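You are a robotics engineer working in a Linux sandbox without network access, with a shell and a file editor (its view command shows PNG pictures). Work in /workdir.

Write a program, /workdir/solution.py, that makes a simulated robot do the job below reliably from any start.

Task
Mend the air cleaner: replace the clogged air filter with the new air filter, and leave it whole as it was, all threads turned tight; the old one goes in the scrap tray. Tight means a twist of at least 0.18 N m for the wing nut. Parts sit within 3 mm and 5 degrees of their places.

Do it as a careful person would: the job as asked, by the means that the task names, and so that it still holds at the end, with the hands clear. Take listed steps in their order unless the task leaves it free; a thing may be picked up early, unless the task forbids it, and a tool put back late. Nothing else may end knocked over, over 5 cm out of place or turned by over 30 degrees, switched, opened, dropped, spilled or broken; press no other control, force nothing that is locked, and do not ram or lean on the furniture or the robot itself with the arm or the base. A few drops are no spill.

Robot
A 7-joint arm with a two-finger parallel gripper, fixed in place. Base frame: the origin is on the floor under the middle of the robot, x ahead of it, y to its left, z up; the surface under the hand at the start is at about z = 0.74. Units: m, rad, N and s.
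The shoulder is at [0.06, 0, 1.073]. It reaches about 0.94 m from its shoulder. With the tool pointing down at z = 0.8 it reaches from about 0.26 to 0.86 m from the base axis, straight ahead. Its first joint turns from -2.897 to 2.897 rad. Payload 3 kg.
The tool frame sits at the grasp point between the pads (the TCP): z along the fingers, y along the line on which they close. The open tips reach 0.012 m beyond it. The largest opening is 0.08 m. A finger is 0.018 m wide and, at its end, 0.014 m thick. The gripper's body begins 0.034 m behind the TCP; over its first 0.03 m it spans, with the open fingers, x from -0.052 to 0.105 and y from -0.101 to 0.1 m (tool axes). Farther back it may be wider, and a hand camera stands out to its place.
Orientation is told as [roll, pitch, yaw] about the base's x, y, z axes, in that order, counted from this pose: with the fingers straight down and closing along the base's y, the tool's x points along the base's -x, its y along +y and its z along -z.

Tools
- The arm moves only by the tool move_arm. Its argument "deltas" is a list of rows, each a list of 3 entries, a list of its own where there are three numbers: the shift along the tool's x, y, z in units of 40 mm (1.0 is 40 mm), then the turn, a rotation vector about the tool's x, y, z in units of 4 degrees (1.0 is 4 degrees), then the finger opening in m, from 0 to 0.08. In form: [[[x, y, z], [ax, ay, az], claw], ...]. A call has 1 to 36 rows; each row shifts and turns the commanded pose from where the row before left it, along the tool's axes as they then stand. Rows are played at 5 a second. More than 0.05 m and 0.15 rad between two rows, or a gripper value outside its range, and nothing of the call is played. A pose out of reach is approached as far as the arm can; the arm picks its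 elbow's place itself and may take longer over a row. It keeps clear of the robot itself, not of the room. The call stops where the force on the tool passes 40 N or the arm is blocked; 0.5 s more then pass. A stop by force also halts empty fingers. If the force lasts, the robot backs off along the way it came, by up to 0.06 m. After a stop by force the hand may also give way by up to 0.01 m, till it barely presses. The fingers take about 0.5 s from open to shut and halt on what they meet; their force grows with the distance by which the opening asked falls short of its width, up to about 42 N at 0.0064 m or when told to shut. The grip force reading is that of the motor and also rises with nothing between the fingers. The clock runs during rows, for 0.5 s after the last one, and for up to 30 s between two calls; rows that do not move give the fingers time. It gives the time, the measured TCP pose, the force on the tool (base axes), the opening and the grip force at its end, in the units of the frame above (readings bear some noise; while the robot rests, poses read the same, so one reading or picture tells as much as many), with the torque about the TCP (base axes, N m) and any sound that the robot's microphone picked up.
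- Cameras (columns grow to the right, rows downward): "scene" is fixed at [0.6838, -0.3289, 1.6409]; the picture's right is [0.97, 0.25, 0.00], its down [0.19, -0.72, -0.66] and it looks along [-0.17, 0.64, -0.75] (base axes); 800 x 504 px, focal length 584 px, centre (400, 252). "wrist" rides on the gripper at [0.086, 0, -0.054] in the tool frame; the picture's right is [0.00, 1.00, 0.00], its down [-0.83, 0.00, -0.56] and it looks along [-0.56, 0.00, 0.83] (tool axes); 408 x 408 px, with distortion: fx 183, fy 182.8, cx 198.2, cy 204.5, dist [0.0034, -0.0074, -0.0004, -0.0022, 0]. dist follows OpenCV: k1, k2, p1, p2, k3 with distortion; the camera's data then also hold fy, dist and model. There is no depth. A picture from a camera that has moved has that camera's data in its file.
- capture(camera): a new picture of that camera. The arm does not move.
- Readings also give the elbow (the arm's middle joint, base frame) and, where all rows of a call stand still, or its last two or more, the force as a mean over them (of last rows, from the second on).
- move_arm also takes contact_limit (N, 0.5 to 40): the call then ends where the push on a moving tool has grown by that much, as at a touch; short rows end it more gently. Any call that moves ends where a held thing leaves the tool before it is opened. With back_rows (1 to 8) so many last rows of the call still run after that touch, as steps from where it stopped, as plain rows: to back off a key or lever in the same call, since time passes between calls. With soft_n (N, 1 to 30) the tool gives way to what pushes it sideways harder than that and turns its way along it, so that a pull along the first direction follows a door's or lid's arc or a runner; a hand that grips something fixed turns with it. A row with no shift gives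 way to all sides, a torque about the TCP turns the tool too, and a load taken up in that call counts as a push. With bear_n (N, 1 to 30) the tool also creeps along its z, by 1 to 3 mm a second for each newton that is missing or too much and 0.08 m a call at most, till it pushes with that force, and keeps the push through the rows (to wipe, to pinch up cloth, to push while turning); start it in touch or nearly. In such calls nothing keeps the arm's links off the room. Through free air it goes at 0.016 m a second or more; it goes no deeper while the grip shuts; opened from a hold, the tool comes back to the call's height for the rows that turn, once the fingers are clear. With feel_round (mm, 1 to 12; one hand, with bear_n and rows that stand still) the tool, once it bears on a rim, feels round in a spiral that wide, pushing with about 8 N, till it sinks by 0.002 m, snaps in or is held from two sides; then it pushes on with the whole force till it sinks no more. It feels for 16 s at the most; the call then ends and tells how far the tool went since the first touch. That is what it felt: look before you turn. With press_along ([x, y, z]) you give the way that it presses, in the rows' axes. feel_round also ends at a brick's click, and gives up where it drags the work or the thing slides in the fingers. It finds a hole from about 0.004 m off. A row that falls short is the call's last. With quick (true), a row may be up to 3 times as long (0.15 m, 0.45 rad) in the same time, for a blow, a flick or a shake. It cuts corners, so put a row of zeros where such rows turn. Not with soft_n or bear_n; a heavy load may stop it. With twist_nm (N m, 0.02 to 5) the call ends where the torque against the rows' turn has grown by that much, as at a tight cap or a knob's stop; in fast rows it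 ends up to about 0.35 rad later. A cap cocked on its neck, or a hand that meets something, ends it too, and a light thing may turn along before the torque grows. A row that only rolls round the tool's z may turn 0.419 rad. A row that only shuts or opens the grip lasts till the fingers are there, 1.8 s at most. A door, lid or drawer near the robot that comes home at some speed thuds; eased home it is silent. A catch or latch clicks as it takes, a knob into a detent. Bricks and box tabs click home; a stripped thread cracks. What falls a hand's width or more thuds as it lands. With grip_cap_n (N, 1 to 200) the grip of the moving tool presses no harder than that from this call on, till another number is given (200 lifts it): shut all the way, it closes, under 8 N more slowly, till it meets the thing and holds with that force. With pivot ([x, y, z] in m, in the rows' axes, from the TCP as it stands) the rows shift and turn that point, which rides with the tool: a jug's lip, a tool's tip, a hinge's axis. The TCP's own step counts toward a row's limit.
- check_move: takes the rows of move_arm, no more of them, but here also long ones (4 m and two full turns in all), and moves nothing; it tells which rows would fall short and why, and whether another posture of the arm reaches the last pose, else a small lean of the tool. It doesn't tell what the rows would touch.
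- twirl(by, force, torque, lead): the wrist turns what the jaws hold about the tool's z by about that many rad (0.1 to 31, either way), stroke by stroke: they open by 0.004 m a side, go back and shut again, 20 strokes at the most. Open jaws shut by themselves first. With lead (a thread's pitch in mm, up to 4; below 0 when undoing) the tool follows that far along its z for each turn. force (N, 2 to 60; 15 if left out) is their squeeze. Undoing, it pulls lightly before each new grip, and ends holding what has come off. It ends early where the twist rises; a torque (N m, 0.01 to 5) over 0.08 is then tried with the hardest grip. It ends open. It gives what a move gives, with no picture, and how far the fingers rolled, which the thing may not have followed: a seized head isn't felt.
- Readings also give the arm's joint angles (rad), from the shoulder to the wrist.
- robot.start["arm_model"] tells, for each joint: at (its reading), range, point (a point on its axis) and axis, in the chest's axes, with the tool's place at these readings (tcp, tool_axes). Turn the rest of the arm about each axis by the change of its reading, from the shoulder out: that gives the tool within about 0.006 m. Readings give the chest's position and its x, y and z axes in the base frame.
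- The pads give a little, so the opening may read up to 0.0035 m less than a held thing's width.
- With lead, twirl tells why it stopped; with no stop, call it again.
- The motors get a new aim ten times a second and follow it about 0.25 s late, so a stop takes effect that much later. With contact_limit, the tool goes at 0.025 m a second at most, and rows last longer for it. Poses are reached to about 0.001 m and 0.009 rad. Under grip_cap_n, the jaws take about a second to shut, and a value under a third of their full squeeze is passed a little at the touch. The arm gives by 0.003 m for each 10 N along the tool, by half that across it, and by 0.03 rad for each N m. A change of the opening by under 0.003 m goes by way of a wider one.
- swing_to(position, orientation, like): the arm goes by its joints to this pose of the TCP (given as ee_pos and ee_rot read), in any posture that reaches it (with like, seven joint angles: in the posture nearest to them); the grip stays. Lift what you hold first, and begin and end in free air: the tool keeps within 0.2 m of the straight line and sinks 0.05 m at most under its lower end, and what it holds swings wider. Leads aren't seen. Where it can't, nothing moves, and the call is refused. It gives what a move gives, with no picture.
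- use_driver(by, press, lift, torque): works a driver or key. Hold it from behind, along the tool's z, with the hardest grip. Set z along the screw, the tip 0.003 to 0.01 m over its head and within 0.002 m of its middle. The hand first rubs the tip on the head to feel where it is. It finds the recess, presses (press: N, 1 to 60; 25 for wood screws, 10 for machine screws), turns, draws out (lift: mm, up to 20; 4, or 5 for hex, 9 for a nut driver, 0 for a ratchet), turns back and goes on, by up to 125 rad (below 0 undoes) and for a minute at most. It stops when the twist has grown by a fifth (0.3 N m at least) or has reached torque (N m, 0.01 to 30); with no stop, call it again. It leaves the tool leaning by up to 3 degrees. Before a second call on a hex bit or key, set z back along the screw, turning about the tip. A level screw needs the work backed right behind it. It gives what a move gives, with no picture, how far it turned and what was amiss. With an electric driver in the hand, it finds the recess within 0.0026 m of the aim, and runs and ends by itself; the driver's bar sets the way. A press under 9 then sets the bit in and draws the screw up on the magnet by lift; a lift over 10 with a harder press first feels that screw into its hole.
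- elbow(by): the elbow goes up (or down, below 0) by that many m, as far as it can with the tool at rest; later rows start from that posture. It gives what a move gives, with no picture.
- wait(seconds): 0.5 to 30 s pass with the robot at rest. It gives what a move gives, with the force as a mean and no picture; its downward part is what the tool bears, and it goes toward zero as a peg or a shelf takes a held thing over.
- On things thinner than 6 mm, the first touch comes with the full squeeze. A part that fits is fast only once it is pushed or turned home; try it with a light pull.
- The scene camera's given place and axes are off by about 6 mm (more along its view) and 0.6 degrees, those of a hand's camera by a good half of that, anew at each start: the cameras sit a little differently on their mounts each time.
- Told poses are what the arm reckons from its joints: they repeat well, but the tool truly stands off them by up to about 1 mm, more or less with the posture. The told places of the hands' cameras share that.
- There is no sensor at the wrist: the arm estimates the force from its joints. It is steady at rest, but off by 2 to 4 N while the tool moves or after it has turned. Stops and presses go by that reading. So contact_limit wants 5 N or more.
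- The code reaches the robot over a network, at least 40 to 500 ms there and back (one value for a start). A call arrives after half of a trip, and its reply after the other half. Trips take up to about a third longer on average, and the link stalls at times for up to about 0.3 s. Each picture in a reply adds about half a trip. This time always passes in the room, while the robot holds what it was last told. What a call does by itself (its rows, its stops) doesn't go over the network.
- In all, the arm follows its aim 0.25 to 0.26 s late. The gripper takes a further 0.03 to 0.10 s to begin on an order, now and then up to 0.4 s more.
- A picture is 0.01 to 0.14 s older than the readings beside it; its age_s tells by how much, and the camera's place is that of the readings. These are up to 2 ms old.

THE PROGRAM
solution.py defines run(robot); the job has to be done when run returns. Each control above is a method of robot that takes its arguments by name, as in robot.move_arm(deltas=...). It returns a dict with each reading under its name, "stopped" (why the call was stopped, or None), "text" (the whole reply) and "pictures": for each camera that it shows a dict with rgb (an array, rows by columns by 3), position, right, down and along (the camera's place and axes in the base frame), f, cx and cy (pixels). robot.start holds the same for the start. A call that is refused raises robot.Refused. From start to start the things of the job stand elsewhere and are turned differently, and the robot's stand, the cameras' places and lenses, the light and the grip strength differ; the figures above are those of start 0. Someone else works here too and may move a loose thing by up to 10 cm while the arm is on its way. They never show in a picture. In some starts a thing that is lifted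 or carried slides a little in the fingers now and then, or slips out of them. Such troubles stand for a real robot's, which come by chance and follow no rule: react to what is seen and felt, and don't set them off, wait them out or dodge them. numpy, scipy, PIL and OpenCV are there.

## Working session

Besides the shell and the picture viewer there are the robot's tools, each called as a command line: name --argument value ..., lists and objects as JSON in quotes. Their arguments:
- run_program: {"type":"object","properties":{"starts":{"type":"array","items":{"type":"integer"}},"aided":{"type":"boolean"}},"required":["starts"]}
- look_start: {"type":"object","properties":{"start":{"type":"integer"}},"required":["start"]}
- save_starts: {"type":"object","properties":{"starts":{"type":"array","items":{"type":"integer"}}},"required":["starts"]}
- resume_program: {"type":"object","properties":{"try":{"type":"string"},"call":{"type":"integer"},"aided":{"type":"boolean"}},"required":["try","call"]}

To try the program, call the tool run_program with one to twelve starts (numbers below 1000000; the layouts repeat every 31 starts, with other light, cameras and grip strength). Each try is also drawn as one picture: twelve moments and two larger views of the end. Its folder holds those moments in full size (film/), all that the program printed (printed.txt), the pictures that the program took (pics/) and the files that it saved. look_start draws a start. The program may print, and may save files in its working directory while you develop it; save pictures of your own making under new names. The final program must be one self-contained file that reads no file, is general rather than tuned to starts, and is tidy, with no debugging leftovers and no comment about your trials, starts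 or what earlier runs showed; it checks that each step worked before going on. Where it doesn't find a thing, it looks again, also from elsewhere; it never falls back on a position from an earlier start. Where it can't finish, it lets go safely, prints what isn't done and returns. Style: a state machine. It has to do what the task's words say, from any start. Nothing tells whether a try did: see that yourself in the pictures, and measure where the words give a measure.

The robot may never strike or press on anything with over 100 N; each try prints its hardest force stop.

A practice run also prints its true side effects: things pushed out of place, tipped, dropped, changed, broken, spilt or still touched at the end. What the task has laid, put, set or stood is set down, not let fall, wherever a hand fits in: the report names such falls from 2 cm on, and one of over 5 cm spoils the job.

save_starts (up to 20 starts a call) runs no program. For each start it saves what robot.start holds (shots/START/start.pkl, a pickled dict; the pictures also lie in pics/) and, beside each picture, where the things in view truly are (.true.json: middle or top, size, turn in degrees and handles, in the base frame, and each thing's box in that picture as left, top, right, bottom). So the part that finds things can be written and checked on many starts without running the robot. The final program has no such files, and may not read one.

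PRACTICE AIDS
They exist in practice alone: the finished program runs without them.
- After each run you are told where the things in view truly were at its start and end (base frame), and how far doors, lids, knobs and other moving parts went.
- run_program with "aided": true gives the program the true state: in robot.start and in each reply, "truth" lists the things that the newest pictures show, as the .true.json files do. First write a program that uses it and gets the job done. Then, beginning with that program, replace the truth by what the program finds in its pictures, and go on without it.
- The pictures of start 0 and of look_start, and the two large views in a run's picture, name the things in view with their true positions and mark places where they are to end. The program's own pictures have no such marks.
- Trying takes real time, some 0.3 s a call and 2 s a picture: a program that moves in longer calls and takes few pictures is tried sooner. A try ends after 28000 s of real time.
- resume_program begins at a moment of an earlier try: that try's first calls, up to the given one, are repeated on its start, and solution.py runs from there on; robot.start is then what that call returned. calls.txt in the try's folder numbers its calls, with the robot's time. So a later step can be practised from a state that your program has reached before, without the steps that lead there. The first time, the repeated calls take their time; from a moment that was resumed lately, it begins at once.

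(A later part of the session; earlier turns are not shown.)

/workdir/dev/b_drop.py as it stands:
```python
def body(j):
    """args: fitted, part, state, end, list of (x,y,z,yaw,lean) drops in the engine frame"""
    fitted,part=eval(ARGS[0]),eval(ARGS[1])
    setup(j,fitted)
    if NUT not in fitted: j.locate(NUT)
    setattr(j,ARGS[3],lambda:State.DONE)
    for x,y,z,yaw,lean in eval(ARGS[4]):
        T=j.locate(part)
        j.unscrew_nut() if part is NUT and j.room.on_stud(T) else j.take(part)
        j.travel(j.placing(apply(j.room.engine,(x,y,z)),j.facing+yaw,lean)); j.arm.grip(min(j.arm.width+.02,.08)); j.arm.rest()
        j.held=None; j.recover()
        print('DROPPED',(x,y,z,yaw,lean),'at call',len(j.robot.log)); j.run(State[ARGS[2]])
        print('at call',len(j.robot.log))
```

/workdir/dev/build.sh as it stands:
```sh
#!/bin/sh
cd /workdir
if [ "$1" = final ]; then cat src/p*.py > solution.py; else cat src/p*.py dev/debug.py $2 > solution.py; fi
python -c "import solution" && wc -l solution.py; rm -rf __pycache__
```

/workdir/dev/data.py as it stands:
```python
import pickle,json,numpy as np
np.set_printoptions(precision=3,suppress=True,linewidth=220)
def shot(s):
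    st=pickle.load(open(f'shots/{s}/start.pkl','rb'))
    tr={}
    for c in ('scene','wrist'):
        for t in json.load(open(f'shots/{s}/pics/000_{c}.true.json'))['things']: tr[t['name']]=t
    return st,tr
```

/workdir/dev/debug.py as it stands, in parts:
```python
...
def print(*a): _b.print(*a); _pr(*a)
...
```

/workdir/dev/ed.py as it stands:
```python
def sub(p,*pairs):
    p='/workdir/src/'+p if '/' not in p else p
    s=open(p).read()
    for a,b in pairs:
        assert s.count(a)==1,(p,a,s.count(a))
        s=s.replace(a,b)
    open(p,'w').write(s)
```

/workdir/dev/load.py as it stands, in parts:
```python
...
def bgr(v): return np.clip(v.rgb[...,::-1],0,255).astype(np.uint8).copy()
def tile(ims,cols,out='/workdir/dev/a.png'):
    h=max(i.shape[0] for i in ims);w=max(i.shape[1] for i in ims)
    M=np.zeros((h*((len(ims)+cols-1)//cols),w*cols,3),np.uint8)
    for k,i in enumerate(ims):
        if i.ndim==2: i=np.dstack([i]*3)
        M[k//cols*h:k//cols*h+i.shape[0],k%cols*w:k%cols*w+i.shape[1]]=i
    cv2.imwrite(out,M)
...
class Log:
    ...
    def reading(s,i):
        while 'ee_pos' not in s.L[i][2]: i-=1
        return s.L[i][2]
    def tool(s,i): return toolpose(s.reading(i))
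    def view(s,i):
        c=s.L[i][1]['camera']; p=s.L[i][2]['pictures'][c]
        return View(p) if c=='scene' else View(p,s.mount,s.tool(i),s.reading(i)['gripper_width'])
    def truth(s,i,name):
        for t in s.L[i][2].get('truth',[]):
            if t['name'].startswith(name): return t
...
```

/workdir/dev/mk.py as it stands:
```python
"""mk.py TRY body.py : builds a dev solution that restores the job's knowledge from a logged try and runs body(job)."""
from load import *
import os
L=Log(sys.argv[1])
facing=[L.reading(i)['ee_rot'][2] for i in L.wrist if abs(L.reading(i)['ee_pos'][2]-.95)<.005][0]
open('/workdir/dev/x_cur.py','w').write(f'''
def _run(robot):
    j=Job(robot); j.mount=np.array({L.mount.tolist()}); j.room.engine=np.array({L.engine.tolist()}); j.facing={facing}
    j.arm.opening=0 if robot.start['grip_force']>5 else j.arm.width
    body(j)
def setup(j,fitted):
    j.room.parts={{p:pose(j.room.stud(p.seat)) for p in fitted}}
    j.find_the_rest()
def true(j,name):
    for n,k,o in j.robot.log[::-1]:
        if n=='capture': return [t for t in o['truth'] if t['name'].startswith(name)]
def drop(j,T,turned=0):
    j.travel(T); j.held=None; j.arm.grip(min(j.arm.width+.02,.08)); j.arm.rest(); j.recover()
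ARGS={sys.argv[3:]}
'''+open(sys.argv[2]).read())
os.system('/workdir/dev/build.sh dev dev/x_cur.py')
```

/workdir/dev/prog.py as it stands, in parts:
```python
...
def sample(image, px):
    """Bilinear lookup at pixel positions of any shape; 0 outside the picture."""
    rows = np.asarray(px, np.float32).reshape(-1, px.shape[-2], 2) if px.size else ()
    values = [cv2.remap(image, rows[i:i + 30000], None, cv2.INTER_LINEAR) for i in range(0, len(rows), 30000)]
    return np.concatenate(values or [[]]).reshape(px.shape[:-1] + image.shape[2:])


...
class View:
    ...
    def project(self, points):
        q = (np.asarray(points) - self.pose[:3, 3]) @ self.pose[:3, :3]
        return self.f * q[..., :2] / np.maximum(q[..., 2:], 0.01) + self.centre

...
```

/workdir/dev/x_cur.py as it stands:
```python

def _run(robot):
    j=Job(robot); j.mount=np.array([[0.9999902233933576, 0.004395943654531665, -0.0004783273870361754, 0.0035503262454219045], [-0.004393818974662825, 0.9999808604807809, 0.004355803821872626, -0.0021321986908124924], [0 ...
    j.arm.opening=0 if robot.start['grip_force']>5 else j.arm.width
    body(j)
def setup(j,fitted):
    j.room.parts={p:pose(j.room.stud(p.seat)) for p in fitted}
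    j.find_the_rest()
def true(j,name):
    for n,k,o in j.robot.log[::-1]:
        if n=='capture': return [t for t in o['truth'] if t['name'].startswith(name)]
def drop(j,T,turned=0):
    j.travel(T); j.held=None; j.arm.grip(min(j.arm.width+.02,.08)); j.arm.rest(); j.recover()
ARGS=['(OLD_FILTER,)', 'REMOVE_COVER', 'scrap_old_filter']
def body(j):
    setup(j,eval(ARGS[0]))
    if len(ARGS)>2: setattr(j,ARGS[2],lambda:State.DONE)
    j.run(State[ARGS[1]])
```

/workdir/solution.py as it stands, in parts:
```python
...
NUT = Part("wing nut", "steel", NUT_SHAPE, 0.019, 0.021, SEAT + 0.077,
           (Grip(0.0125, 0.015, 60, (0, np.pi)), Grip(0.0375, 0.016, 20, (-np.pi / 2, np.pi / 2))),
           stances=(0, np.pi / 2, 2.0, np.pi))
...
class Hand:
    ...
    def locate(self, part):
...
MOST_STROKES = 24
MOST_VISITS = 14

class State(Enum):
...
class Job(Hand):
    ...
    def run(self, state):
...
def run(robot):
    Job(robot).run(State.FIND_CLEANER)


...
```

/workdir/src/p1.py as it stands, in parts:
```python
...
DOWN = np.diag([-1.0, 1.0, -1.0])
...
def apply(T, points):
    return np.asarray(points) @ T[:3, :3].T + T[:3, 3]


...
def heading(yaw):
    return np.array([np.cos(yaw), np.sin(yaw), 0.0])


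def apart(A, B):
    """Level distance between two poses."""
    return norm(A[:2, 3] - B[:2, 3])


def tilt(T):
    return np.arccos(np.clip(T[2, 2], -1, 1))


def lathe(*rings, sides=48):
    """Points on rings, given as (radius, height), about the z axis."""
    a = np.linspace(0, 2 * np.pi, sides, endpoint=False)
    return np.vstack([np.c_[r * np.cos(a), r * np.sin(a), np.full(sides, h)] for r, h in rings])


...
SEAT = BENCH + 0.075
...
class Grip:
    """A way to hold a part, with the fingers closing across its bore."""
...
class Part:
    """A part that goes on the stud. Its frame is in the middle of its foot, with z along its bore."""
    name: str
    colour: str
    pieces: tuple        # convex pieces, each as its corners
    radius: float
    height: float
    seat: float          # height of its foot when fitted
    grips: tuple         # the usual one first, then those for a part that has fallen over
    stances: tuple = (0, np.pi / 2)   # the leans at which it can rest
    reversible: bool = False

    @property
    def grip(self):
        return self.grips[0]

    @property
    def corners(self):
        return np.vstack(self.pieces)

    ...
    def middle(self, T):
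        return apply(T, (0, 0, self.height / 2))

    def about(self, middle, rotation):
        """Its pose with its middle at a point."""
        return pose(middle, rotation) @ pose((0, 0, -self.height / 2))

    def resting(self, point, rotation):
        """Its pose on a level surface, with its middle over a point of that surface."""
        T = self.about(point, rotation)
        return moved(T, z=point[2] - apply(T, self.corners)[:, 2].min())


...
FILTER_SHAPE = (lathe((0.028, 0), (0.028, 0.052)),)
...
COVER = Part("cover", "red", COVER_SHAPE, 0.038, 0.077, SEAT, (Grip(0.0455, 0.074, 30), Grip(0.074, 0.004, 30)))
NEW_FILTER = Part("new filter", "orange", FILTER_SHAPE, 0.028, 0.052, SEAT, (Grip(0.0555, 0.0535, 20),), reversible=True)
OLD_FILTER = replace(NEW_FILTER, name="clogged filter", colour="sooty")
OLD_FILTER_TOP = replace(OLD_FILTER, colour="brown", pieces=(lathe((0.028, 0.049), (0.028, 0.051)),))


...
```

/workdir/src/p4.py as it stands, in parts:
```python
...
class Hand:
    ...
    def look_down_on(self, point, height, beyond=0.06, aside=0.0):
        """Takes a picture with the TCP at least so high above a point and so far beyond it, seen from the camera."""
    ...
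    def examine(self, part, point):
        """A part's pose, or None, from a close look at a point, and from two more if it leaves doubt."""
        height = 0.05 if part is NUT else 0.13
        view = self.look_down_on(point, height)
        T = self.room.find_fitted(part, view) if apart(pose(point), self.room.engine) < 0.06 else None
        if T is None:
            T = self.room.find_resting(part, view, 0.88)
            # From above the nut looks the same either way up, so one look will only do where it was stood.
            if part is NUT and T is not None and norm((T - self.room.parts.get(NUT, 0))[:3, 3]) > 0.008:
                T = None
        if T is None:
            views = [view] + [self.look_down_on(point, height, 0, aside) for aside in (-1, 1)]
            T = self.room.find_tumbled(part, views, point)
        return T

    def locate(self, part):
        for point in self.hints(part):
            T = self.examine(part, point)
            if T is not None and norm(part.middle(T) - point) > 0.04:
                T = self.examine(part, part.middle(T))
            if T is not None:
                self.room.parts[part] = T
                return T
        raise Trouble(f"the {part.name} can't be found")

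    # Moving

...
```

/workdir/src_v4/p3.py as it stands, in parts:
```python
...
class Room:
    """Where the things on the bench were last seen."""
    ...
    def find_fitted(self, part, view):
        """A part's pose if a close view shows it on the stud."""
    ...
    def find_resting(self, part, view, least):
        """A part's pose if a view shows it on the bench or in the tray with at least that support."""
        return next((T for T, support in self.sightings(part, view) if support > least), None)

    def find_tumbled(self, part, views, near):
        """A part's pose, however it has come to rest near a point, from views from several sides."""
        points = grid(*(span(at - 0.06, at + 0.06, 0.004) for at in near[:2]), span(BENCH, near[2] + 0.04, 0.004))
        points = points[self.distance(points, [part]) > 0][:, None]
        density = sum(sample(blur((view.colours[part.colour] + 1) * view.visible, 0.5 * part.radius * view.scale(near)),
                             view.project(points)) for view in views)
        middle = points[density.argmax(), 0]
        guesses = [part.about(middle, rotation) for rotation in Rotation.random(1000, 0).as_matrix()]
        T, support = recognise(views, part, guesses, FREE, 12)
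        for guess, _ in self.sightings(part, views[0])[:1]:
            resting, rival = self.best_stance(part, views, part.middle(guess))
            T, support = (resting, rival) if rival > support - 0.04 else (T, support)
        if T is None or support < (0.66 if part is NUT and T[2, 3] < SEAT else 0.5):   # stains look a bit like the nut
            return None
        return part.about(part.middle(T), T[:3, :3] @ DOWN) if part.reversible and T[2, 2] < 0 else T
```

```bash
cd /workdir/dev && cat > b_x.py <<'E'
def body(j):
    setup(j,()); j.locate(NUT)
    j.fit_new_filter=lambda:State.DONE
    j.run(State.SCRAP_OLD_FILTER)
E
OMP_NUM_THREADS=1 python mk.py 054_start76 b_x.py; sed -i 's/^MOST_VISITS = 14/MOST_VISITS = 6/' ../solution.py
```

```text
1533 solution.py
```

resume_program --try "054_start76" --call 143 --aided true

```text
start 76: the program ran to its end; ended at 357 s after 51 calls; force stops 0; side effects: none; picture: runs/055_start76/film.png
truly, at the start (base frame, m): new air filter middle [0.046, 0.572, 0.766], turned -39.0 degrees; air cleaner cover middle [0.187, 0.578, 0.853], turned 0.0 degrees; wing nut middle [0.187, 0.578, 0.902], turned 0.0 degrees; scrap top [0.447, 0.603, 0.744], turned 0.0 degrees
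truly, at the end (base frame, m): new air filter middle [0.046, 0.572, 0.766], turned -39.0 degrees; air cleaner cover middle [0.109, 0.459, 0.778], turned 0.0 degrees; wing nut middle [0.228, 0.437, 0.75], turned 91.0 degrees; clogged air filter middle [0.449, 0.606, 0.77], turned -29.0 degrees; scrap top [0.447, 0.603, 0.744], turned 0.0 degrees; scrap tray middle [0.447, 0.603, 0.756], turned 0.0 degrees; lid middle [0.637, 1.028, 0.955], turned -8.0 degrees; motor oil bottle middle [0.637, 1.028, 0.851], turned -8.0 degrees
While trying to put the clogged filter in the scrap tray: there is no room for the hand.
The air cleaner is mended.
```

```bash
cd /workdir/dev && OMP_NUM_THREADS=1 python mk.py 012_start10 b_drop.py "()" NEW_FILTER FIT_NEW_FILTER fit_cover "[(-0.008,-0.003,0.18,0,0),(-0.02,-0.01,0.18,0,0),(-0.035,-0.015,0.18,0,0),(-0.05,-0.02,0.18,0,0),(-0.06,-0.025,0.18,0,0),(0.002,0.004,0.175,0,0)]"; sed -i 's/^MOST_VISITS = 14/MOST_VISITS = 7/' ../solution.py
```

```text
1542 solution.py
```

resume_program --try "012_start10" --call 140 --aided true

```text
start 10: the program ran to its end; ended at 1593 s after 602 calls; force stops 0; side effects: none; picture: runs/056_start10/film.png
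truly, at the start (base frame, m): new air filter middle [0.581, -0.171, 0.766], turned 140.0 degrees; air cleaner cover middle [0.578, -0.237, 0.853], turned -90.0 degrees; wing nut middle [0.578, -0.237, 0.902], turned -90.0 degrees; scrap top [0.603, -0.497, 0.744], turned -90.0 degrees
truly, at the end (base frame, m): new air filter middle [0.578, -0.237, 0.841], turned -49.0 degrees; air cleaner cover middle [0.449, -0.159, 0.778], turned -90.0 degrees; wing nut middle [0.437, -0.278, 0.75], turned 0.0 degrees; clogged air filter middle [0.608, -0.496, 0.77], turned -90.0 degrees; scrap top [0.603, -0.497, 0.744], turned -90.0 degrees; scrap tray middle [0.603, -0.497, 0.756], turned -90.0 degrees; air cleaner leaflet middle [0.816, 0.084, 0.873], turned -104.0 degrees
DROPPED (-0.008, -0.003, 0.18, 0, 0) at call 29
The air cleaner is mended.
at call 65
DROPPED (-0.02, -0.01, 0.18, 0, 0) at call 76
While trying to fit the new filter: the new filter doesn't go down the stud.
While trying to fit the new filter: the new filter doesn't go down the stud.
While trying to fit the new filter: the new filter doesn't go down the stud.
While trying to fit the new filter: the new filter doesn't go down the stud.
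While trying to fit the new filter: the new filter doesn't go down the stud.
While trying to fit the new filter: the new filter doesn't go down the stud.
Not done: fit the new filter; fit the cover; start the wing nut on its thread; tighten the wing nut; check the finished work.
at call 266
DROPPED (-0.035, -0.015, 0.18, 0, 0) at call 278
The air cleaner is mended.
at call 297
DROPPED (-0.05, -0.02, 0.18, 0, 0) at call 308
While trying to fit the new filter: there is no room for the hand.
The air cleaner is mended.
at call 354
DROPPED (-0.06, -0.025, 0.18, 0, 0) at call 366
While trying to fit the new filter: the new filter doesn't go down the stud.
While trying to fit the new filter: the new filter doesn't go down the stud.
While trying to fit the new filter: the new filter doesn't go down the stud.
While trying to fit the new filter: the new filter doesn't go down the stud.
While trying to fit the new filter: the new filter doesn't go down the stud.
While trying to fit the new filter: the new filter doesn't go down the stud.
Not done: fit the new filter; fit the cover; start the wing nut on its thread; tighten the wing nut; check the finished work.
at call 555
DROPPED (0.002, 0.004, 0.175, 0, 0) at call 567
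The air cleaner is mended.
at call 603
```

```bash
cd /workdir && n=$(grep -n "DROPPED (-0.02," runs/056_start10/trace.txt | cut -d: -f1); sed -n "$n,$((n+75))p" runs/056_start10/trace.txt | sed -E 's/ (air|wing|clogged|scrap):\[[^]]*\]y[-0-9.]*t[0-9]*//g; s/ q7 [-0-9.]*//' | cut -c1-215
```

```text
DROPPED (-0.02, -0.01, 0.18, 0, 0) at call 76
   #76 t364 r4  [0.5073, -0.2367, 1.1001] [-0.004, -0.002, 0.014] F [-0.3, 1.7, 0.1] Mz -0.12 w 0.0801
   #77 pic wrist new:[0.485, -0.088, 0.768]y27.0t90
 sightings(new filter) -> ((<[ 0.4769 -0.0627  0.768 ] yaw 27.2 tilt 90.0>, 0.8163))  [0.1s]
   #78 t368 r12  [0.549, -0.085, 0.8979] [0.0, 0.003, 0.011] F [-0.6, 0.2, 1.1] Mz -0.06 w 0.0801
   #79 pic wrist new:[0.485, -0.088, 0.768]y27.0t90
 sightings(new filter) -> ((<[ 0.4736 -0.0645  0.768 ] yaw 26.8 tilt 90.0>, 1.0000))  [0.1s]
 examine(new filter, [ 0.4888 -0.0858  0.768 ]) -> <[ 0.4736 -0.0645  0.768 ] yaw 26.8 tilt 90.0>  [0.2s]
   #80 check_move every row is in reach
 choose(<generator object Hand.grasps at 0x7f44cd4a8f60>, (new filter)) -> (<[ 0.4729 -0.0631  0.768 ] yaw -63.2 tilt 127.1>, Grip(width=0.0555, height=0.0535, squeeze=20, spins=(np.float64(0.0), )  [0.5s]
   #81 t375 r26  [0.4741, -0.0638, 0.8253] [0.0, 0.928, 2.033] F [4.3, 1.7, 0.9] Mz -0.12 w 0.0711
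   #82 pic wrist new:[0.485, -0.088, 0.768]y27.0t90
 follow <[ 0.4736 -0.0645  0.768 ] yaw 26.8 tilt 90.0> (<[ 0.4724 -0.0649  0.768 ] yaw 26.6 tilt 90.0>, 1.0000)
   #83 t376 r1  [0.4729, -0.0633, 0.826] [0.002, 0.92, 2.044] F [4.6, 1.4, 0.8] Mz -0.31 w 0.0711
   #84 t380 r15 {'contact_limit': 5.5} [0.4727, -0.0631, 0.7682] [0.0, 0.922, 2.042] F [-0.2, -0.5, -1.1] Mz 0.01 w 0.0711
   #85 t381 r1 {'grip_cap_n': 20} [0.4725, -0.0628, 0.7681] [0.002, 0.92, 2.044] F [-0.3, -0.4, -0.9] Mz -0.01 w 0.0552
   #86 t382 r2  [0.4726, -0.0628, 0.7878] [0.002, 0.92, 2.044] F [0.1, -1.2, -1.9] Mz 0.1 w 0.0552
 lift(new filter, 0.0200) -> None <[0.0326 0.     0.043 ] yaw 180.0 tilt 142.7> [0.0s]
   #87 check_move every row is in reach
 choose(<generator object Hand.placings at 0x7f44dddecf40>) -> (<[ 0.5568 -0.0369  0.794 ] yaw -179.4 tilt 142.7>, Grip(width=0.0555, height=0.0535, squeeze=20, spins=(np.float64(0.0), )  [0.2s]
   #88 t390 r31  [0.587, -0.0371, 0.9016] [-0.004, -0.002, 0.009] F [-5.4, -1.4, -1.7] Mz -0.01 w 0.0552
   #89 pic wrist new:[0.571, -0.038, 0.88]y-30.0t143
   #90 pic wrist new:[0.571, -0.038, 0.88]y-30.0t143
 check_hold() -> True <[0.0331 0.     0.0434] yaw 180.0 tilt 142.7> [0.1s]
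   #91 t396 r13  [0.5575, -0.0367, 0.8189] [0.003, -0.656, 0.003] F [-5.5, -1.7, -0.3] Mz 0.03 w 0.0552
   #92 t398 r11 {'contact_limit': 5.5} [0.5573, -0.037, 0.7938] [0.002, -0.654, 0.003] F [0.4, 0.0, 1.0] Mz 0.11 w 0.0552 stopped in row 11: the force on the tool changed by as much as was asked; the commanded pose 
 lower(<[ 0.557  -0.0369  0.7946] yaw -179.4 tilt 142.7>) -> -0.0008  [0.0s]
   #93 t400 r1  [0.557, -0.0365, 0.7937] [0.004, -0.655, 0.012] F [0.6, 0.0, 0.5] Mz 0.09 w 0.0713
   #94 t401 r3  [0.5569, -0.0367, 0.8335] [0.002, -0.655, 0.012] F [0.5, -0.2, -0.6] Mz 0.05 w 0.0713
 fit_new_filter() -> State.FIT_NEW_FILTER ========= [1.3s]
   #95 t403 r8  [0.6176, -0.0359, 0.895] [0.0, 0.004, 0.005] F [0.2, 1.2, -0.7] Mz 0.19 w 0.0713
   #96 pic wrist 
 sightings(new filter) -> ((<[ 0.5574 -0.0371  0.74  ] yaw 6.6 tilt 0.0>, 0.9913))  [0.0s]
 examine(new filter, [ 0.5573 -0.037   0.7652]) -> <[ 0.5574 -0.0371  0.74  ] yaw 6.6 tilt 0.0>  [0.1s]
 choose(<generator object Hand.grasps at 0x7f44cd4a8f60>, (new filter)) -> (<[ 0.5574 -0.0371  0.7935] yaw -179.4 tilt 180.0>, Grip(width=0.0555, height=0.0535, squeeze=20, spins=(np.float64(0.0), )  [0.1s]
   #97 t406 r6  [0.5567, -0.0378, 0.8229] [0.0, 0.004, 0.005] F [1.0, 0.8, -1.2] Mz -0.12 w 0.0713
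   #98 pic wrist 
 follow <[ 0.5574 -0.0371  0.74  ] yaw 6.6 tilt 0.0> (<[ 0.5572 -0.037   0.74  ] yaw 26.1 tilt 0.0>, 1.0000)
   #99 t408 r8 {'contact_limit': 5.5} [0.5574, -0.037, 0.7934] [0.0, 0.003, 0.014] F [0.3, 0.7, 1.5] Mz 0.23 w 0.0713
   #100 t410 r1 {'grip_cap_n': 20} [0.5574, -0.0369, 0.7935] [0.0, 0.003, 0.014] F [0.2, 0.6, 1.4] Mz 0.2 w 0.0552
   #101 t411 r2  [0.5568, -0.0375, 0.8138] [0.0, 0.003, 0.014] F [0.2, -0.3, -1.4] Mz 0.15 w 0.0552
 lift(new filter, 0.0200) -> None <[-0.0001  0.      0.0535] yaw 180.0 tilt 179.8> [0.0s]
   #102 t417 r27  [0.5775, -0.2363, 0.9743] [0.0, 0.002, 0.014] F [-0.3, -0.1, -0.2] Mz 0.35 w 0.0552
   #103 pic wrist new:[0.577, -0.237, 0.947]y-25.0t180
 check_hold() -> True <[0.0008 0.     0.0533] yaw -180.0 tilt 179.8> [0.1s]
   #104 t418 r1  [0.5778, -0.2375, 0.9665] [0.0, 0.002, 0.014] F [0.3, -0.1, 0.9] Mz 0.39 w 0.0552
   #105 t419 r1  [0.5786, -0.2367, 0.9664] [0.0, 0.003, 0.006] F [-0.1, -0.3, 0.9] Mz 0.38 w 0.0552
   #106 t426 r35 {'contact_limit': 5.5} [0.5783, -0.2368, 0.8764] [0.0, 0.003, 0.006] F [-0.4, 1.2, 0.5] Mz -0.06 w 0.0552 stopped in row 32: the force on the tool changed by as much as was asked; the commanded pose
   #107 t427 r5 {'contact_limit': 5.5} [0.5784, -0.2367, 0.8764] [0.0, 0.002, 0.006] F [-0.9, -0.4, 1.6] Mz -0.05 w 0.0552 stopped in row 2: the force on the tool changed by as much as was asked; the commanded pose 
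 lower(<[ 0.5785 -0.2368  0.8683] yaw -179.4 tilt 179.8>) -> 0.0081  [0.0s]
   #108 t444 r2 {'bear_n': 6, 'feel_round': 4} [0.5736, -0.2341, 0.8759] [-0.015, -0.009, -0.005] F [3.5, -10.5, 4.7] Mz -0.16 w 0.055 the tool went since the first touch: [-0.0049, 0.0026, -0.0004]
   #109 t446 r5 {'contact_limit': 5.5} [0.574, -0.2342, 0.8758] [-0.014, -0.011, -0.005] F [1.0, -1.1, 0.0] Mz -0.03 w 0.055 stopped in row 3: the force on the tool changed by as much as was asked; the commanded pos
   #110 t447 r5 {'contact_limit': 5.5} [0.5741, -0.2346, 0.8757] [-0.015, -0.009, -0.005] F [0.0, -0.1, 0.2] Mz -0.02 w 0.055 stopped in row 3: the force on the tool changed by as much as was asked; the commanded po
 lower(<[ 0.5736 -0.2341  0.8683] yaw 179.7 tilt 179.0>) -> 0.0074  [0.0s]
While trying to fit the new filter: the new filter doesn't go down the stud.
   #111 t448 r0 {'seconds': 0.5} [0.5741, -0.2345, 0.8757] [-0.015, -0.009, -0.005] F [-0.3, -0.3, -0.1] Mz -0.02 w 0.055
   #112 t449 r4 {'contact_limit': 12} [0.574, -0.2343, 0.8909] [-0.014, -0.009, -0.005] F [1.5, -0.2, -0.9] Mz -0.14 w 0.055
   #113 t451 r0 {'seconds': 0.5} [0.5739, -0.2344, 0.8907] [-0.014, -0.009, -0.005] F [0.9, 0.2, -0.9] Mz -0.15 w 0.055
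 choose(<generator object Hand.placings at 0x7f44dddecf40>) -> (<[ 0.5578 -0.0369  0.7933] yaw -179.4 tilt 179.8>, Grip(width=0.0555, height=0.0535, squeeze=20, spins=(np.float64(0.0), )  [0.3s]
   #114 t457 r27  [0.5864, -0.0372, 0.9021] [0.0, -0.002, 0.009] F [1.6, -0.7, 0.8] Mz 0.17 w 0.055
   #115 pic wrist new:[0.588, -0.037, 0.876]y-23.0t176
   #116 pic wrist new:[0.588, -0.037, 0.876]y-23.0t176
 check_hold() -> True <[-0.0016  0.      0.0521] yaw -180.0 tilt 179.8> [0.0s]
   #117 t460 r10  [0.5548, -0.0363, 0.8164] [-0.004, 0.004, 0.009] F [1.3, 0.8, -0.3] Mz 0.24 w 0.055
   #118 t463 r11 {'contact_limit': 5.5} [0.555, -0.0371, 0.7925] [-0.004, 0.004, 0.009] F [0.7, 0.1, 0.2] Mz -0.19 w 0.055 stopped in row 11: the force on the tool changed by as much as was asked; the commanded pose
 lower(<[ 0.5554 -0.0369  0.7921] yaw -179.4 tilt 179.8>) -> 0.0004  [0.0s]
   #119 t464 r1  [0.5548, -0.0365, 0.7932] [-0.004, 0.004, 0.009] F [-0.1, -0.2, 1.0] Mz -0.14 w 0.0711
   #120 t465 r3  [0.5539, -0.0373, 0.8327] [-0.004, 0.004, 0.009] F [0.5, -0.5, -1.1] Mz -0.21 w 0.0711
   #121 t466 r1  [0.5539, -0.0373, 0.8324] [0.002, 0.007, 0.009] F [0.1, -1.0, -0.8] Mz -0.03 w 0.0801
   #122 t470 r14  [0.5545, -0.0375, 1.1002] [0.002, 0.005, 0.009] F [-0.5, -0.5, 0.2] Mz 0.0 w 0.0801
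   #123 t474 r0 {'position': [0.5545, -0.0375, 1.1002], 'orientation': [0, 0, -0.07568930585911399], 'like': [-0.07568930585911399, 0, 0, 2.161, 0, 1.255, 0]} [0.5545, -0.0373, 1.0998] [-0.004, 0.002, -0.072] F [-0.
   #124 t476 r9  [0.6169, -0.0364, 0.8966] [0.002, -0.004, 0.002] F [-1.4, -0.7, 0.6] Mz -0.17 w 0.0801
   #125 pic wrist 
 sightings(new filter) -> ((<[ 0.5558 -0.0376  0.74  ] yaw -5.5 tilt 0.0>, 1.0000))  [0.0s]
 examine(new filter, [ 0.5564 -0.0372  0.7664]) -> <[ 0.5558 -0.0376  0.74  ] yaw -5.5 tilt 0.0>  [0.1s]
 choose(<generator object Hand.grasps at 0x7f44cd4a8f60>, (new filter)) -> (<[ 0.5558 -0.0376  0.7935] yaw -179.4 tilt 180.0>, Grip(width=0.0555, height=0.0535, squeeze=20, spins=(np.float64(0.0), )  [0.1s]
```

```bash
cd /workdir/dev && tail -12 load.py; python - <<'E'
from load import *
L=Log('056_start10:012_start10')
ims=[]
def cr(i,p,s=70):
    v=L.view(i); c=v.project(np.array(p)); im=cv2.getRectSubPix(bgr(v),(2*s,2*s),tuple(map(float,c))); return cv2.resize(im,(280,280),interpolation=cv2.INTER_CUBIC)
ims=[cr(79,[.485,-.088,.768],50),cr(82,[.485,-.088,.768]),cr(96,[.557,-.037,.77],50),cr(98,[.557,-.037,.77]),cr(103,[.577,-.237,.95])]
for i in L.wrist:
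    t=L.truth(i,'new')
    if t and i<60 and len(ims)<10 and L.tool(i)[2,3]<1.05: ims.append(cr(i,t['centre'],60)); print(i,t)
tile(ims,5)
E
```

```text
def draw(im,v,part,T,c=(0,255,0),k=1,o=(0,0)):
    for p in v.outline(part,T)[1]: cv2.circle(im,tuple(((p-o+.5)*k-.5).round().astype(int)),0 if k<3 else 1,c,-1)
    return im
def crop(v,c,half,size=240,what=None,parts=(),text=''):
    p=v.project(c); k=size/2/(half*v.scale(c)); o=p-(size/2)/k
    M=np.array([[k,0,(.5-o[0])*k-.5],[0,k,(.5-o[1])*k-.5]])
    src=bgr(v) if what is None else np.dstack([((v.colours[what]*v.visible+1)*127).astype(np.uint8)]*3)
    im=cv2.warpAffine(src,M,(size,size),flags=cv2.INTER_CUBIC)
    for (part,T),col in zip(parts,((0,255,0),(0,255,255),(255,0,255))):
        if T is not None:
            for q in v.outline(part,T)[1]: cv2.circle(im,tuple(((q-o+.5)*k-.5).round().astype(int)),0,col,-1)
    return cv2.putText(im,text,(3,12),0,.4,(0,255,255))
10 {'name': 'new air filter', 'centre': [0.581, -0.171, 0.766], 'size': [0.056, 0.056, 0.052], 'yaw': 140.0, 'tilt': 0, 'foot_top_z': [0.74, 0.792]}
12 {'name': 'new air filter', 'centre': [0.581, -0.171, 0.766], 'size': [0.056, 0.056, 0.052], 'yaw': 140.0, 'tilt': 0, 'foot_top_z': [0.74, 0.792]}
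14 {'name': 'new air filter', 'centre': [0.581, -0.171, 0.766], 'size': [0.056, 0.056, 0.052], 'yaw': 140.0, 'tilt': 0, 'foot_top_z': [0.74, 0.792]}
16 {'name': 'new air filter', 'centre': [0.581, -0.171, 0.766], 'size': [0.056, 0.056, 0.052], 'yaw': 140.0, 'tilt': 0, 'foot_top_z': [0.74, 0.792]}
18 {'name': 'new air filter', 'centre': [0.581, -0.171, 0.766], 'size': [0.056, 0.056, 0.052], 'yaw': 140.0, 'tilt': 0, 'foot_top_z': [0.74, 0.792]}
```

View /workdir/dev/a.png

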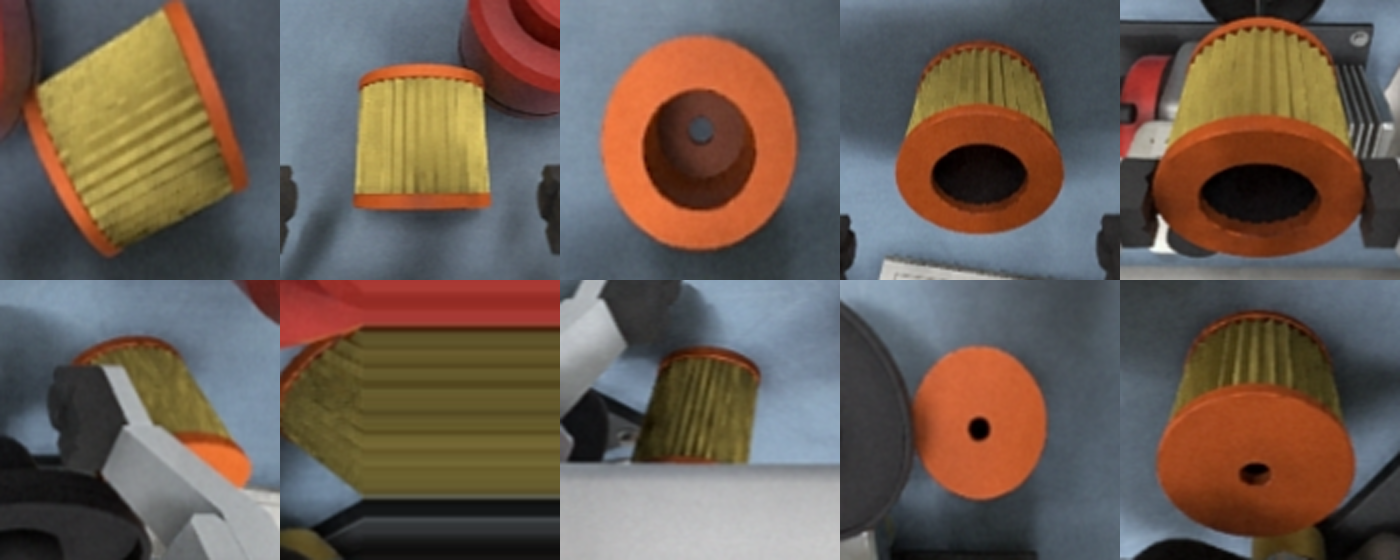

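```bash
cd /workdir/dev && python - <<'E'
from ed import sub
sub('p1.py',("""NEW_FILTER = Part("new filter", "orange", FILTER_SHAPE, 0.028, 0.052, SEAT, (Grip(0.0555, 0.0535, 20),), reversible=True)
OLD_FILTER = replace(NEW_FILTER, name="clogged filter", colour="sooty")
""","""NEW_FILTER = Part("new filter", "orange", FILTER_SHAPE, 0.028, 0.052, SEAT,
                  (Grip(0.0555, 0.0535, 20), Grip(0.0555, 0.002, 20)))
OLD_FILTER = replace(NEW_FILTER, name="clogged filter", colour="sooty", grips=NEW_FILTER.grips[:1], reversible=True)
"""),
("    reversible: bool = False\n","    reversible: bool = False          # either end may be taken for its top\n"),
('''    def resting(self, point, rotation):
''','''    def reversed(self, T):
        return self.about(self.middle(T), T[:3, :3] @ DOWN)

    def resting(self, point, rotation):
'''))
sub('p3.py',("return part.about(part.middle(T), T[:3, :3] @ DOWN) if","return part.reversed(T) if"))
sub('p4.py',("""            T = self.room.find_tumbled(part, views, point)
        return T
""",'''            T = self.room.find_tumbled(part, views, point)
        return self.tell_ends(T, view) if part is NEW_FILTER and T is not None else T

    def tell_ends(self, T, view):
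        """The new filter's pose the right way round. Its outline doesn't tell, but its foot has a wide, dark mouth."""
        lying = abs(T[2, 2]) < 0.7
        if T[:3, 2] @ (-heading(self.facing) if lying else (0, 0, 1)) < 0:
            T = NEW_FILTER.reversed(T)
        if lying:
            view = self.look_down_on(NEW_FILTER.middle(T) + T[:3, 2] * (0.12, 0.12, 0), 0.1, beyond=0.08)
        mouth, rim = (np.median(sample(view.rgb[..., 0], view.project(apply(T, lathe((radius, NEW_FILTER.height))))))
                      for radius in (0.0105, 0.022))
        return NEW_FILTER.reversed(T) if mouth < 0.75 * rim else T
'''))
E
cat > t43.py <<'E'
from load import *
L=Log('056_start10:012_start10')
R=Room(); R.engine=L.engine
import collections
out=collections.defaultdict(list)
for name in ['056_start10:012_start10']+[d.split('/')[-1] for d in sorted(glob.glob('../runs/054*'))]:
  L=Log(name); R.engine=L.engine
  for i in L.wrist:
    z=L.tool(i)[2,3]
    if not (0.885<z<0.99) or L.reading(i)['grip_force']>5: continue
    v=L.view(i); T=R.find_fitted(NEW_FILTER,v) if z>.96 else None
    if T is None: T=R.find_resting(NEW_FILTER,v,.88)
    if T is None or tilt(T)>.3 or apart(T,v.pose)>.06: continue
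    m,r=(np.median(sample(v.rgb[..., 0], v.project(apply(T, lathe((radius, NEW_FILTER.height)))))) for radius in (0.0105, 0.022))
    out[name].append(round(float(m/r),2))
  print(name,out[name])
E
OMP_NUM_THREADS=1 python t43.py
```

```text
056_start10:012_start10 [1.01, 1.02, 0.96, 0.97, 0.35, 0.32, 0.31, 0.31, 0.31, 0.32, 0.32, 1.01, 0.98, 0.97, 0.96, 0.92, 0.92, 0.35, 0.3, 0.3, 0.31, 0.3, 0.31, 0.31, 1.01, 0.95]
054_start61 [1.01, 0.96]
054_start66 [1.02, 0.97]
054_start67 [0.97]
054_start68 [0.98, 0.96]
054_start69 [0.99, 0.99, 0.96]
054_start70 [1.01, 0.99, 0.96]
054_start71 [1.0, 0.99, 0.96]
054_start72 [0.98, 1.2, 1.02, 0.96]
054_start73 [0.98, 0.96]
054_start74 [1.02, 0.96]
054_start75 [1.3, 0.98, 0.93]
054_start76 [2.08]
```

```bash
cd /workdir/dev && sed -i 's/mouth < 0.75 \* rim/mouth < 0.7 * rim/' ../src/p4.py && OMP_NUM_THREADS=1 python mk.py 012_start10 b_drop.py "()" NEW_FILTER FIT_NEW_FILTER fit_cover "[(-0.02,-0.01,0.18,0,0),(-0.06,-0.025,0.18,0,0),(-0.012,-0.012,0.18,0,0),(-0.025,0.0,0.18,0,0),(-0.05,0.02,0.18,0,0),(0.0,-0.025,0.18,0,0),(-0.15,-0.03,0.05,0,0.8)]"; sed -i 's/^MOST_VISITS = 14/MOST_VISITS = 8/' ../solution.py
```

```text
1557 solution.py
```

resume_program --try "012_start10" --call 140 --aided true

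```text
start 10: the program ran to its end; ended at 1092 s after 436 calls; force stops 0; side effects: none; picture: runs/057_start10/film.png
truly, at the start (base frame, m): new air filter middle [0.581, -0.171, 0.766], turned 140.0 degrees; air cleaner cover middle [0.578, -0.237, 0.853], turned -90.0 degrees; wing nut middle [0.578, -0.237, 0.902], turned -90.0 degrees; scrap top [0.603, -0.497, 0.744], turned -90.0 degrees
truly, at the end (base frame, m): new air filter middle [0.579, -0.237, 0.841], turned -163.0 degrees; air cleaner cover middle [0.457, -0.16, 0.778], turned -90.0 degrees; wing nut middle [0.437, -0.278, 0.75], turned 0.0 degrees; clogged air filter middle [0.608, -0.496, 0.77], turned -90.0 degrees; scrap top [0.603, -0.497, 0.744], turned -90.0 degrees; scrap tray middle [0.603, -0.497, 0.756], turned -90.0 degrees; air cleaner leaflet middle [0.816, 0.084, 0.873], turned -104.0 degrees
DROPPED (-0.02, -0.01, 0.18, 0, 0) at call 28
While trying to fit the new filter: there is no room for the hand.
The air cleaner is mended.
at call 85
DROPPED (-0.06, -0.025, 0.18, 0, 0) at call 96
The air cleaner is mended.
at call 132
DROPPED (-0.012, -0.012, 0.18, 0, 0) at call 144
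The air cleaner is mended.
at call 180
DROPPED (-0.025, 0.0, 0.18, 0, 0) at call 191
While trying to fit the new filter: there is no room for the hand.
The air cleaner is mended.
at call 244
DROPPED (-0.05, 0.02, 0.18, 0, 0) at call 255
The air cleaner is mended.
at call 307
DROPPED (0.0, -0.025, 0.18, 0, 0) at call 318
The air cleaner is mended.
at call 371
DROPPED (-0.15, -0.03, 0.05, 0, 0.8) at call 382
The air cleaner is mended.
at call 437
```

```bash
cd /workdir && python dev/ev.py 057_start10 | cut -c1-1500 | head -12; cd dev;  OMP_NUM_THREADS=1 python mk.py 012_start10 b_drop.py "(NEW_FILTER,)" COVER FIT_COVER start_nut "[(-0.012,-0.012,0.18,0,0),(-0.02,-0.03,0.18,0,0),(-0.03,-0.04,0.18,0,0),(-0.04,-0.055,0.18,0,0),(0.03,-0.03,0.18,0,0),(0.003,-0.004,0.18,0,0),(-0.045,-0.01,0.18,0,0)]"; sed -i 's/^MOST_VISITS = 14/MOST_VISITS = 8/' ../solution.py
```

```text
== 057_start10
   
  #24 !! [0.5684, -0.2164, 0.9733] w0.0741 heard: thud
   #29 new [0.666 0.027 0.768] t90; #45 new [0.568 0.063 0.768] t89; #61 new HELD [-24.  -1.  15.] t59; #69 new [ 0.557 -0.038  0.766] t0; #76 new HELD [ 1. -1. 27.] t0; #84 new [ 0.578 -0.238  0.841] t0; 
  #92 !! [0.5527, -0.1768, 0.9729] w0.075 heard: thud
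   #97 new [ 0.557 -0.045  0.768] t90; #111 new HELD [-27.  -0.   5.] t77; #118 new [ 0.557 -0.026  0.766] t0; #125 new HELD [ 1. -1. 27.] t0; #131 new [ 0.579 -0.237  0.841] t0; #145 new [ 0.576 -0.236  0.875] t31; #159 new HELD [-15.  -1.  24.] t31; #166 new [ 0.557 -0.037  0.766] t0; #173 new HELD [-0. -0. 27.] t1; #179 new [ 0.578 -0.237  0.841] t0; 
  #187 !! [0.5775, -0.212, 0.9732] w0.0755 heard: thud
   #192 new [ 0.615 -0.104  0.768] t90; #210 new [0.516 0.031 0.768] t90; #222 new HELD [-27.  -0.   7.] t76; #229 new [ 0.557 -0.029  0.766] t0; #236 new HELD [ 0. -1. 28.] t0; #243 new [ 0.578 -0.237  0.841] t0; 
  #251 !! [0.5978, -0.1868, 0.9731] w0.075 heard: thud
   #256 new [ 0.55  -0.025  0.768] t90; #267 new HELD [27. -0.  1.] t89; #274 new [ 0.556 -0.038  0.768] t90; #284 new HELD [-25.  -1.   9.] t71; #291 new [ 0.518 -0.342  0.766] t0; #298 new HELD [ 1.  0. 28.] t0; #306 new [ 0.578 -0.238  0.841] t0; 
  #314 !! [0.5528, -0.2366, 0.9739] w0.0741 heard: thud
   #319 new [ 0.406 -0.209  0.768] t90; #330 new HELD [-25.   0.   1.] t94; #337 new [ 0.536 -0.017  0.768] t90; #350 new HELD [-27.   1.   6.] t77; #357 new [ 0.557 -0.026  0.766] t0; #364 new HELD [-0. -0. 28.] t0; #370 new [ 0.579 -0.238  0.841] t0; #383 new [ 0.547 -0.088  0.778] t46; #399 new HELD [27.  0.  1.] t91; #406 new [ 0.559 -0.037  0.767] t90; #416 new HELD [24. -1.  3.] t77; #423 new [ 0.557 -0.029  0.766] t0; #430 new HELD [ 0. -0. 28.] t0; #436 new [ 0.579 -0.237  0.841] t0;
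1557 solution.py
```

resume_program --try "012_start10" --call 159 --aided true

```text
start 10: the program ran to its end; ended at 660 s after 244 calls; force stops 0; side effects: af cover is still touched; picture: runs/058_start10/film.png
truly, at the start (base frame, m): new air filter middle [0.581, -0.171, 0.766], turned 140.0 degrees; air cleaner cover middle [0.578, -0.237, 0.853], turned -90.0 degrees; wing nut middle [0.578, -0.237, 0.902], turned -90.0 degrees; scrap top [0.603, -0.497, 0.744], turned -90.0 degrees
truly, at the end (base frame, m): new air filter middle [0.579, -0.237, 0.841], turned -157.0 degrees; wing nut middle [0.437, -0.278, 0.75], turned 0.0 degrees; clogged air filter middle [0.608, -0.496, 0.77], turned -90.0 degrees; scrap top [0.603, -0.497, 0.744], turned -90.0 degrees; scrap tray middle [0.603, -0.497, 0.756], turned -90.0 degrees
DROPPED (-0.012, -0.012, 0.18, 0, 0) at call 27
The air cleaner is mended.
at call 63
DROPPED (-0.02, -0.03, 0.18, 0, 0) at call 74
While trying to fit the cover: the cover can't be found.
While trying to fit the cover: the cover can't be found.
While trying to fit the cover: the cover can't be found.
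While trying to fit the cover: the cover can't be found.
While trying to fit the cover: the cover can't be found.
While trying to fit the cover: the cover can't be found.
While trying to fit the cover: the cover can't be found.
While trying to fit the cover: the cover can't be found.
Not done: fit the cover; start the wing nut on its thread; tighten the wing nut; check the finished work.
at call 228
CRASH ry: _run(spy)
         ~~~~^^^^^
  File "solution.py", line 1535, in _run
    body(j)
    ~~~~^^^
  File "solution.py", line 1552, in body
    T=j.locate(part)
  File "solution.py", line 888, in locate
    raise Trouble(f"the {part.name} can't be found")
<run_path>.Trouble: the cover can't be found
```

```bash
cd /workdir && python dev/ev.py 058_start10 | cut -c1-600 | head -8; python dev/t37.py 2>&1 | tail -40 | cut -c1-200
```

```text
== 058_start10
   #28 cover [ 0.558 -0.223  0.876] t40; #41 cover HELD [-22.  -0.  30.] t38; #48 cover [ 0.558 -0.056  0.778] t0; #55 cover HELD [ 1. -1. 36.] t0; #62 cover [ 0.578 -0.237  0.854] t0; 
  #70 !! [0.5481, -0.2167, 0.9937] w0.0649 heard: thud, thud
   
  #71 !! [0.548, -0.2167, 0.9937] w0.0649 heard: thud
   #75 cover [ 0.162 -0.091  0.085] t180;
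010_start20 165 ['air cleaner cover'] z 0.816 moved 0.372 z 0.778 tilt 0
010_start20 200 ['air cleaner cover'] z 0.990 moved 0.030 z 0.778 tilt 0
/010_start4 109 ['wing nut'] z 0.917 moved 0.056 z 0.750 tilt 0
/010_start7 111 ['wing nut'] z 0.785 moved 0.007 z 0.750 tilt 0
/012_start4 169 ['air cleaner cover'] z 0.997 moved 0.031 z 0.785 tilt 78
024_start14 218 ['wing nut'] z 0.937 moved 0.009 z 0.908 tilt 0
024_start17 193 ['wing nut'] z 0.927 moved 0.001 z 0.908 tilt 0
025_start28 127 ['air cleaner cover'] z 0.839 moved 0.017 z 0.778 tilt 0
025_start29 186 ['wing nut'] z 0.936 moved 0.048 z 0.750 tilt 0
025_start30 217 ['wing nut'] z 0.936 moved 0.039 z 0.750 tilt 0
040_start43 102 ['wing nut'] z 0.781 moved 0.002 z 0.750 tilt 0
040_start43 172 ['air cleaner cover'] z 0.996 moved 0.027 z 0.778 tilt 0
040_start43 184 ['air cleaner cover'] z 0.833 moved 0.000 z 0.778 tilt 0
040_start49 118 ['air cleaner cover'] z 0.990 moved 0.001 z 0.857 tilt 5
040_start49 136 ['air cleaner cover'] z 0.839 moved 0.014 z 0.778 tilt 0
040_start51 176 ['air cleaner cover'] z 0.993 moved 0.107 z 0.778 tilt 0
041_start59 117 ['air cleaner cover'] z 0.925 moved 0.656 z 0.777 tilt 88
054_start67 172 ['air cleaner cover'] z 0.916 moved 0.015 z 0.778 tilt 0
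054_start68 114 ['air cleaner cover'] z 0.967 moved 0.002 z 0.854 tilt 0
054_start68 196 ['wing nut'] z 0.878 moved 0.000 z 0.750 tilt 0
```

View /workdir/runs/058_start10/film.png

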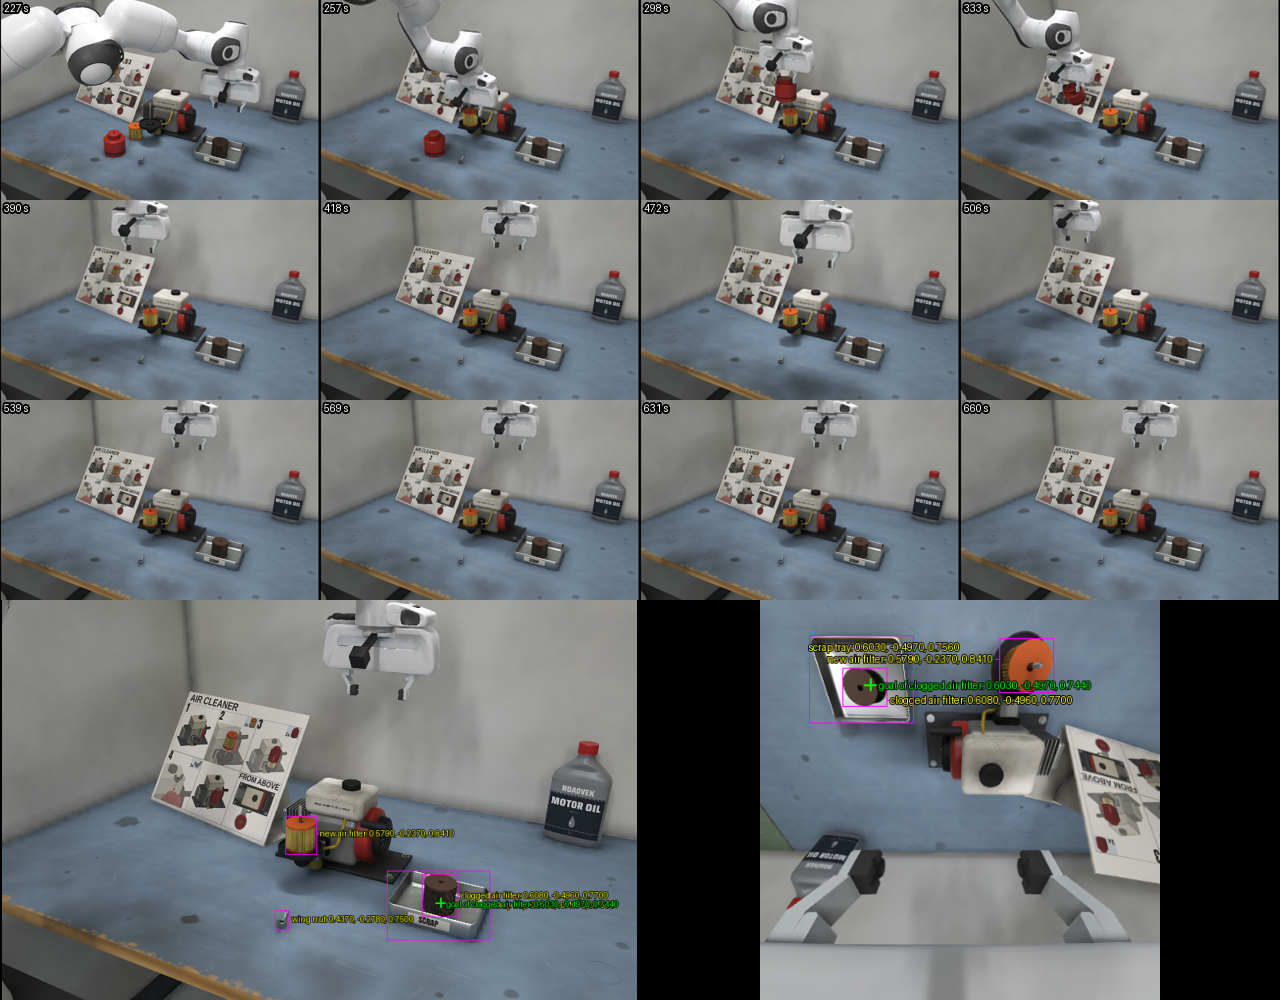

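```bash
cd /workdir/dev;  OMP_NUM_THREADS=1 python mk.py 012_start10 b_drop.py "(NEW_FILTER,)" COVER FIT_COVER start_nut "[(0.003,-0.004,0.18,0,0),(0.008,-0.008,0.18,0,0),(0,-0.02,0.18,0,0),(0.018,0.0,0.18,0,0),(-0.045,-0.06,0.18,0,0),(-0.045,-0.01,0.18,0,0),(-0.065,-0.01,0.18,0,0),(-0.035,-0.00,0.18,0,0)]"; sed -i 's/^MOST_VISITS = 14/MOST_VISITS = 6/' ../solution.py
```

```text
1557 solution.py
```

resume_program --try "012_start10" --call 159 --aided true

```text
start 10: the program ran to its end; ended at 1048 s after 454 calls; force stops 1, the hardest at 40 N; side effects: af cover on the floor; picture: runs/059_start10/film.png
truly, at the start (base frame, m): new air filter middle [0.581, -0.171, 0.766], turned 140.0 degrees; air cleaner cover middle [0.578, -0.237, 0.853], turned -90.0 degrees; wing nut middle [0.578, -0.237, 0.902], turned -90.0 degrees; scrap top [0.603, -0.497, 0.744], turned -90.0 degrees
truly, at the end (base frame, m): new air filter middle [0.579, -0.236, 0.841], turned -161.0 degrees; wing nut middle [0.437, -0.278, 0.75], turned 0.0 degrees; clogged air filter middle [0.608, -0.496, 0.77], turned -90.0 degrees; scrap top [0.603, -0.497, 0.744], turned -90.0 degrees; scrap tray middle [0.603, -0.497, 0.756], turned -90.0 degrees
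DROPPED (0.003, -0.004, 0.18, 0, 0) at call 27
While trying to fit the cover: the hand has met something.
The air cleaner is mended.
at call 97
DROPPED (0.008, -0.008, 0.18, 0, 0) at call 109
The air cleaner is mended.
at call 168
DROPPED (0, -0.02, 0.18, 0, 0) at call 180
The air cleaner is mended.
at call 217
DROPPED (0.018, 0.0, 0.18, 0, 0) at call 228
The air cleaner is mended.
at call 269
DROPPED (-0.045, -0.06, 0.18, 0, 0) at call 280
The air cleaner is mended.
at call 312
DROPPED (-0.045, -0.01, 0.18, 0, 0) at call 323
While trying to fit the cover: the cover can't be found.
While trying to fit the cover: the cover can't be found.
While trying to fit the cover: the cover can't be found.
While trying to fit the cover: the cover can't be found.
While trying to fit the cover: the cover can't be found.
While trying to fit the cover: the cover can't be found.
Not done: fit the cover; start the wing nut on its thread; tighten the wing nut; check the finished work.
at call 438
CRASH ry: _run(spy)
         ~~~~^^^^^
  File "solution.py", line 1535, in _run
    body(j)
    ~~~~^^^
  File "solution.py", line 1552, in body
    T=j.locate(part)
  File "solution.py", line 888, in locate
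    raise Trouble(f"the {part.name} can't be found")
<run_path>.Trouble: the cover can't be found
```

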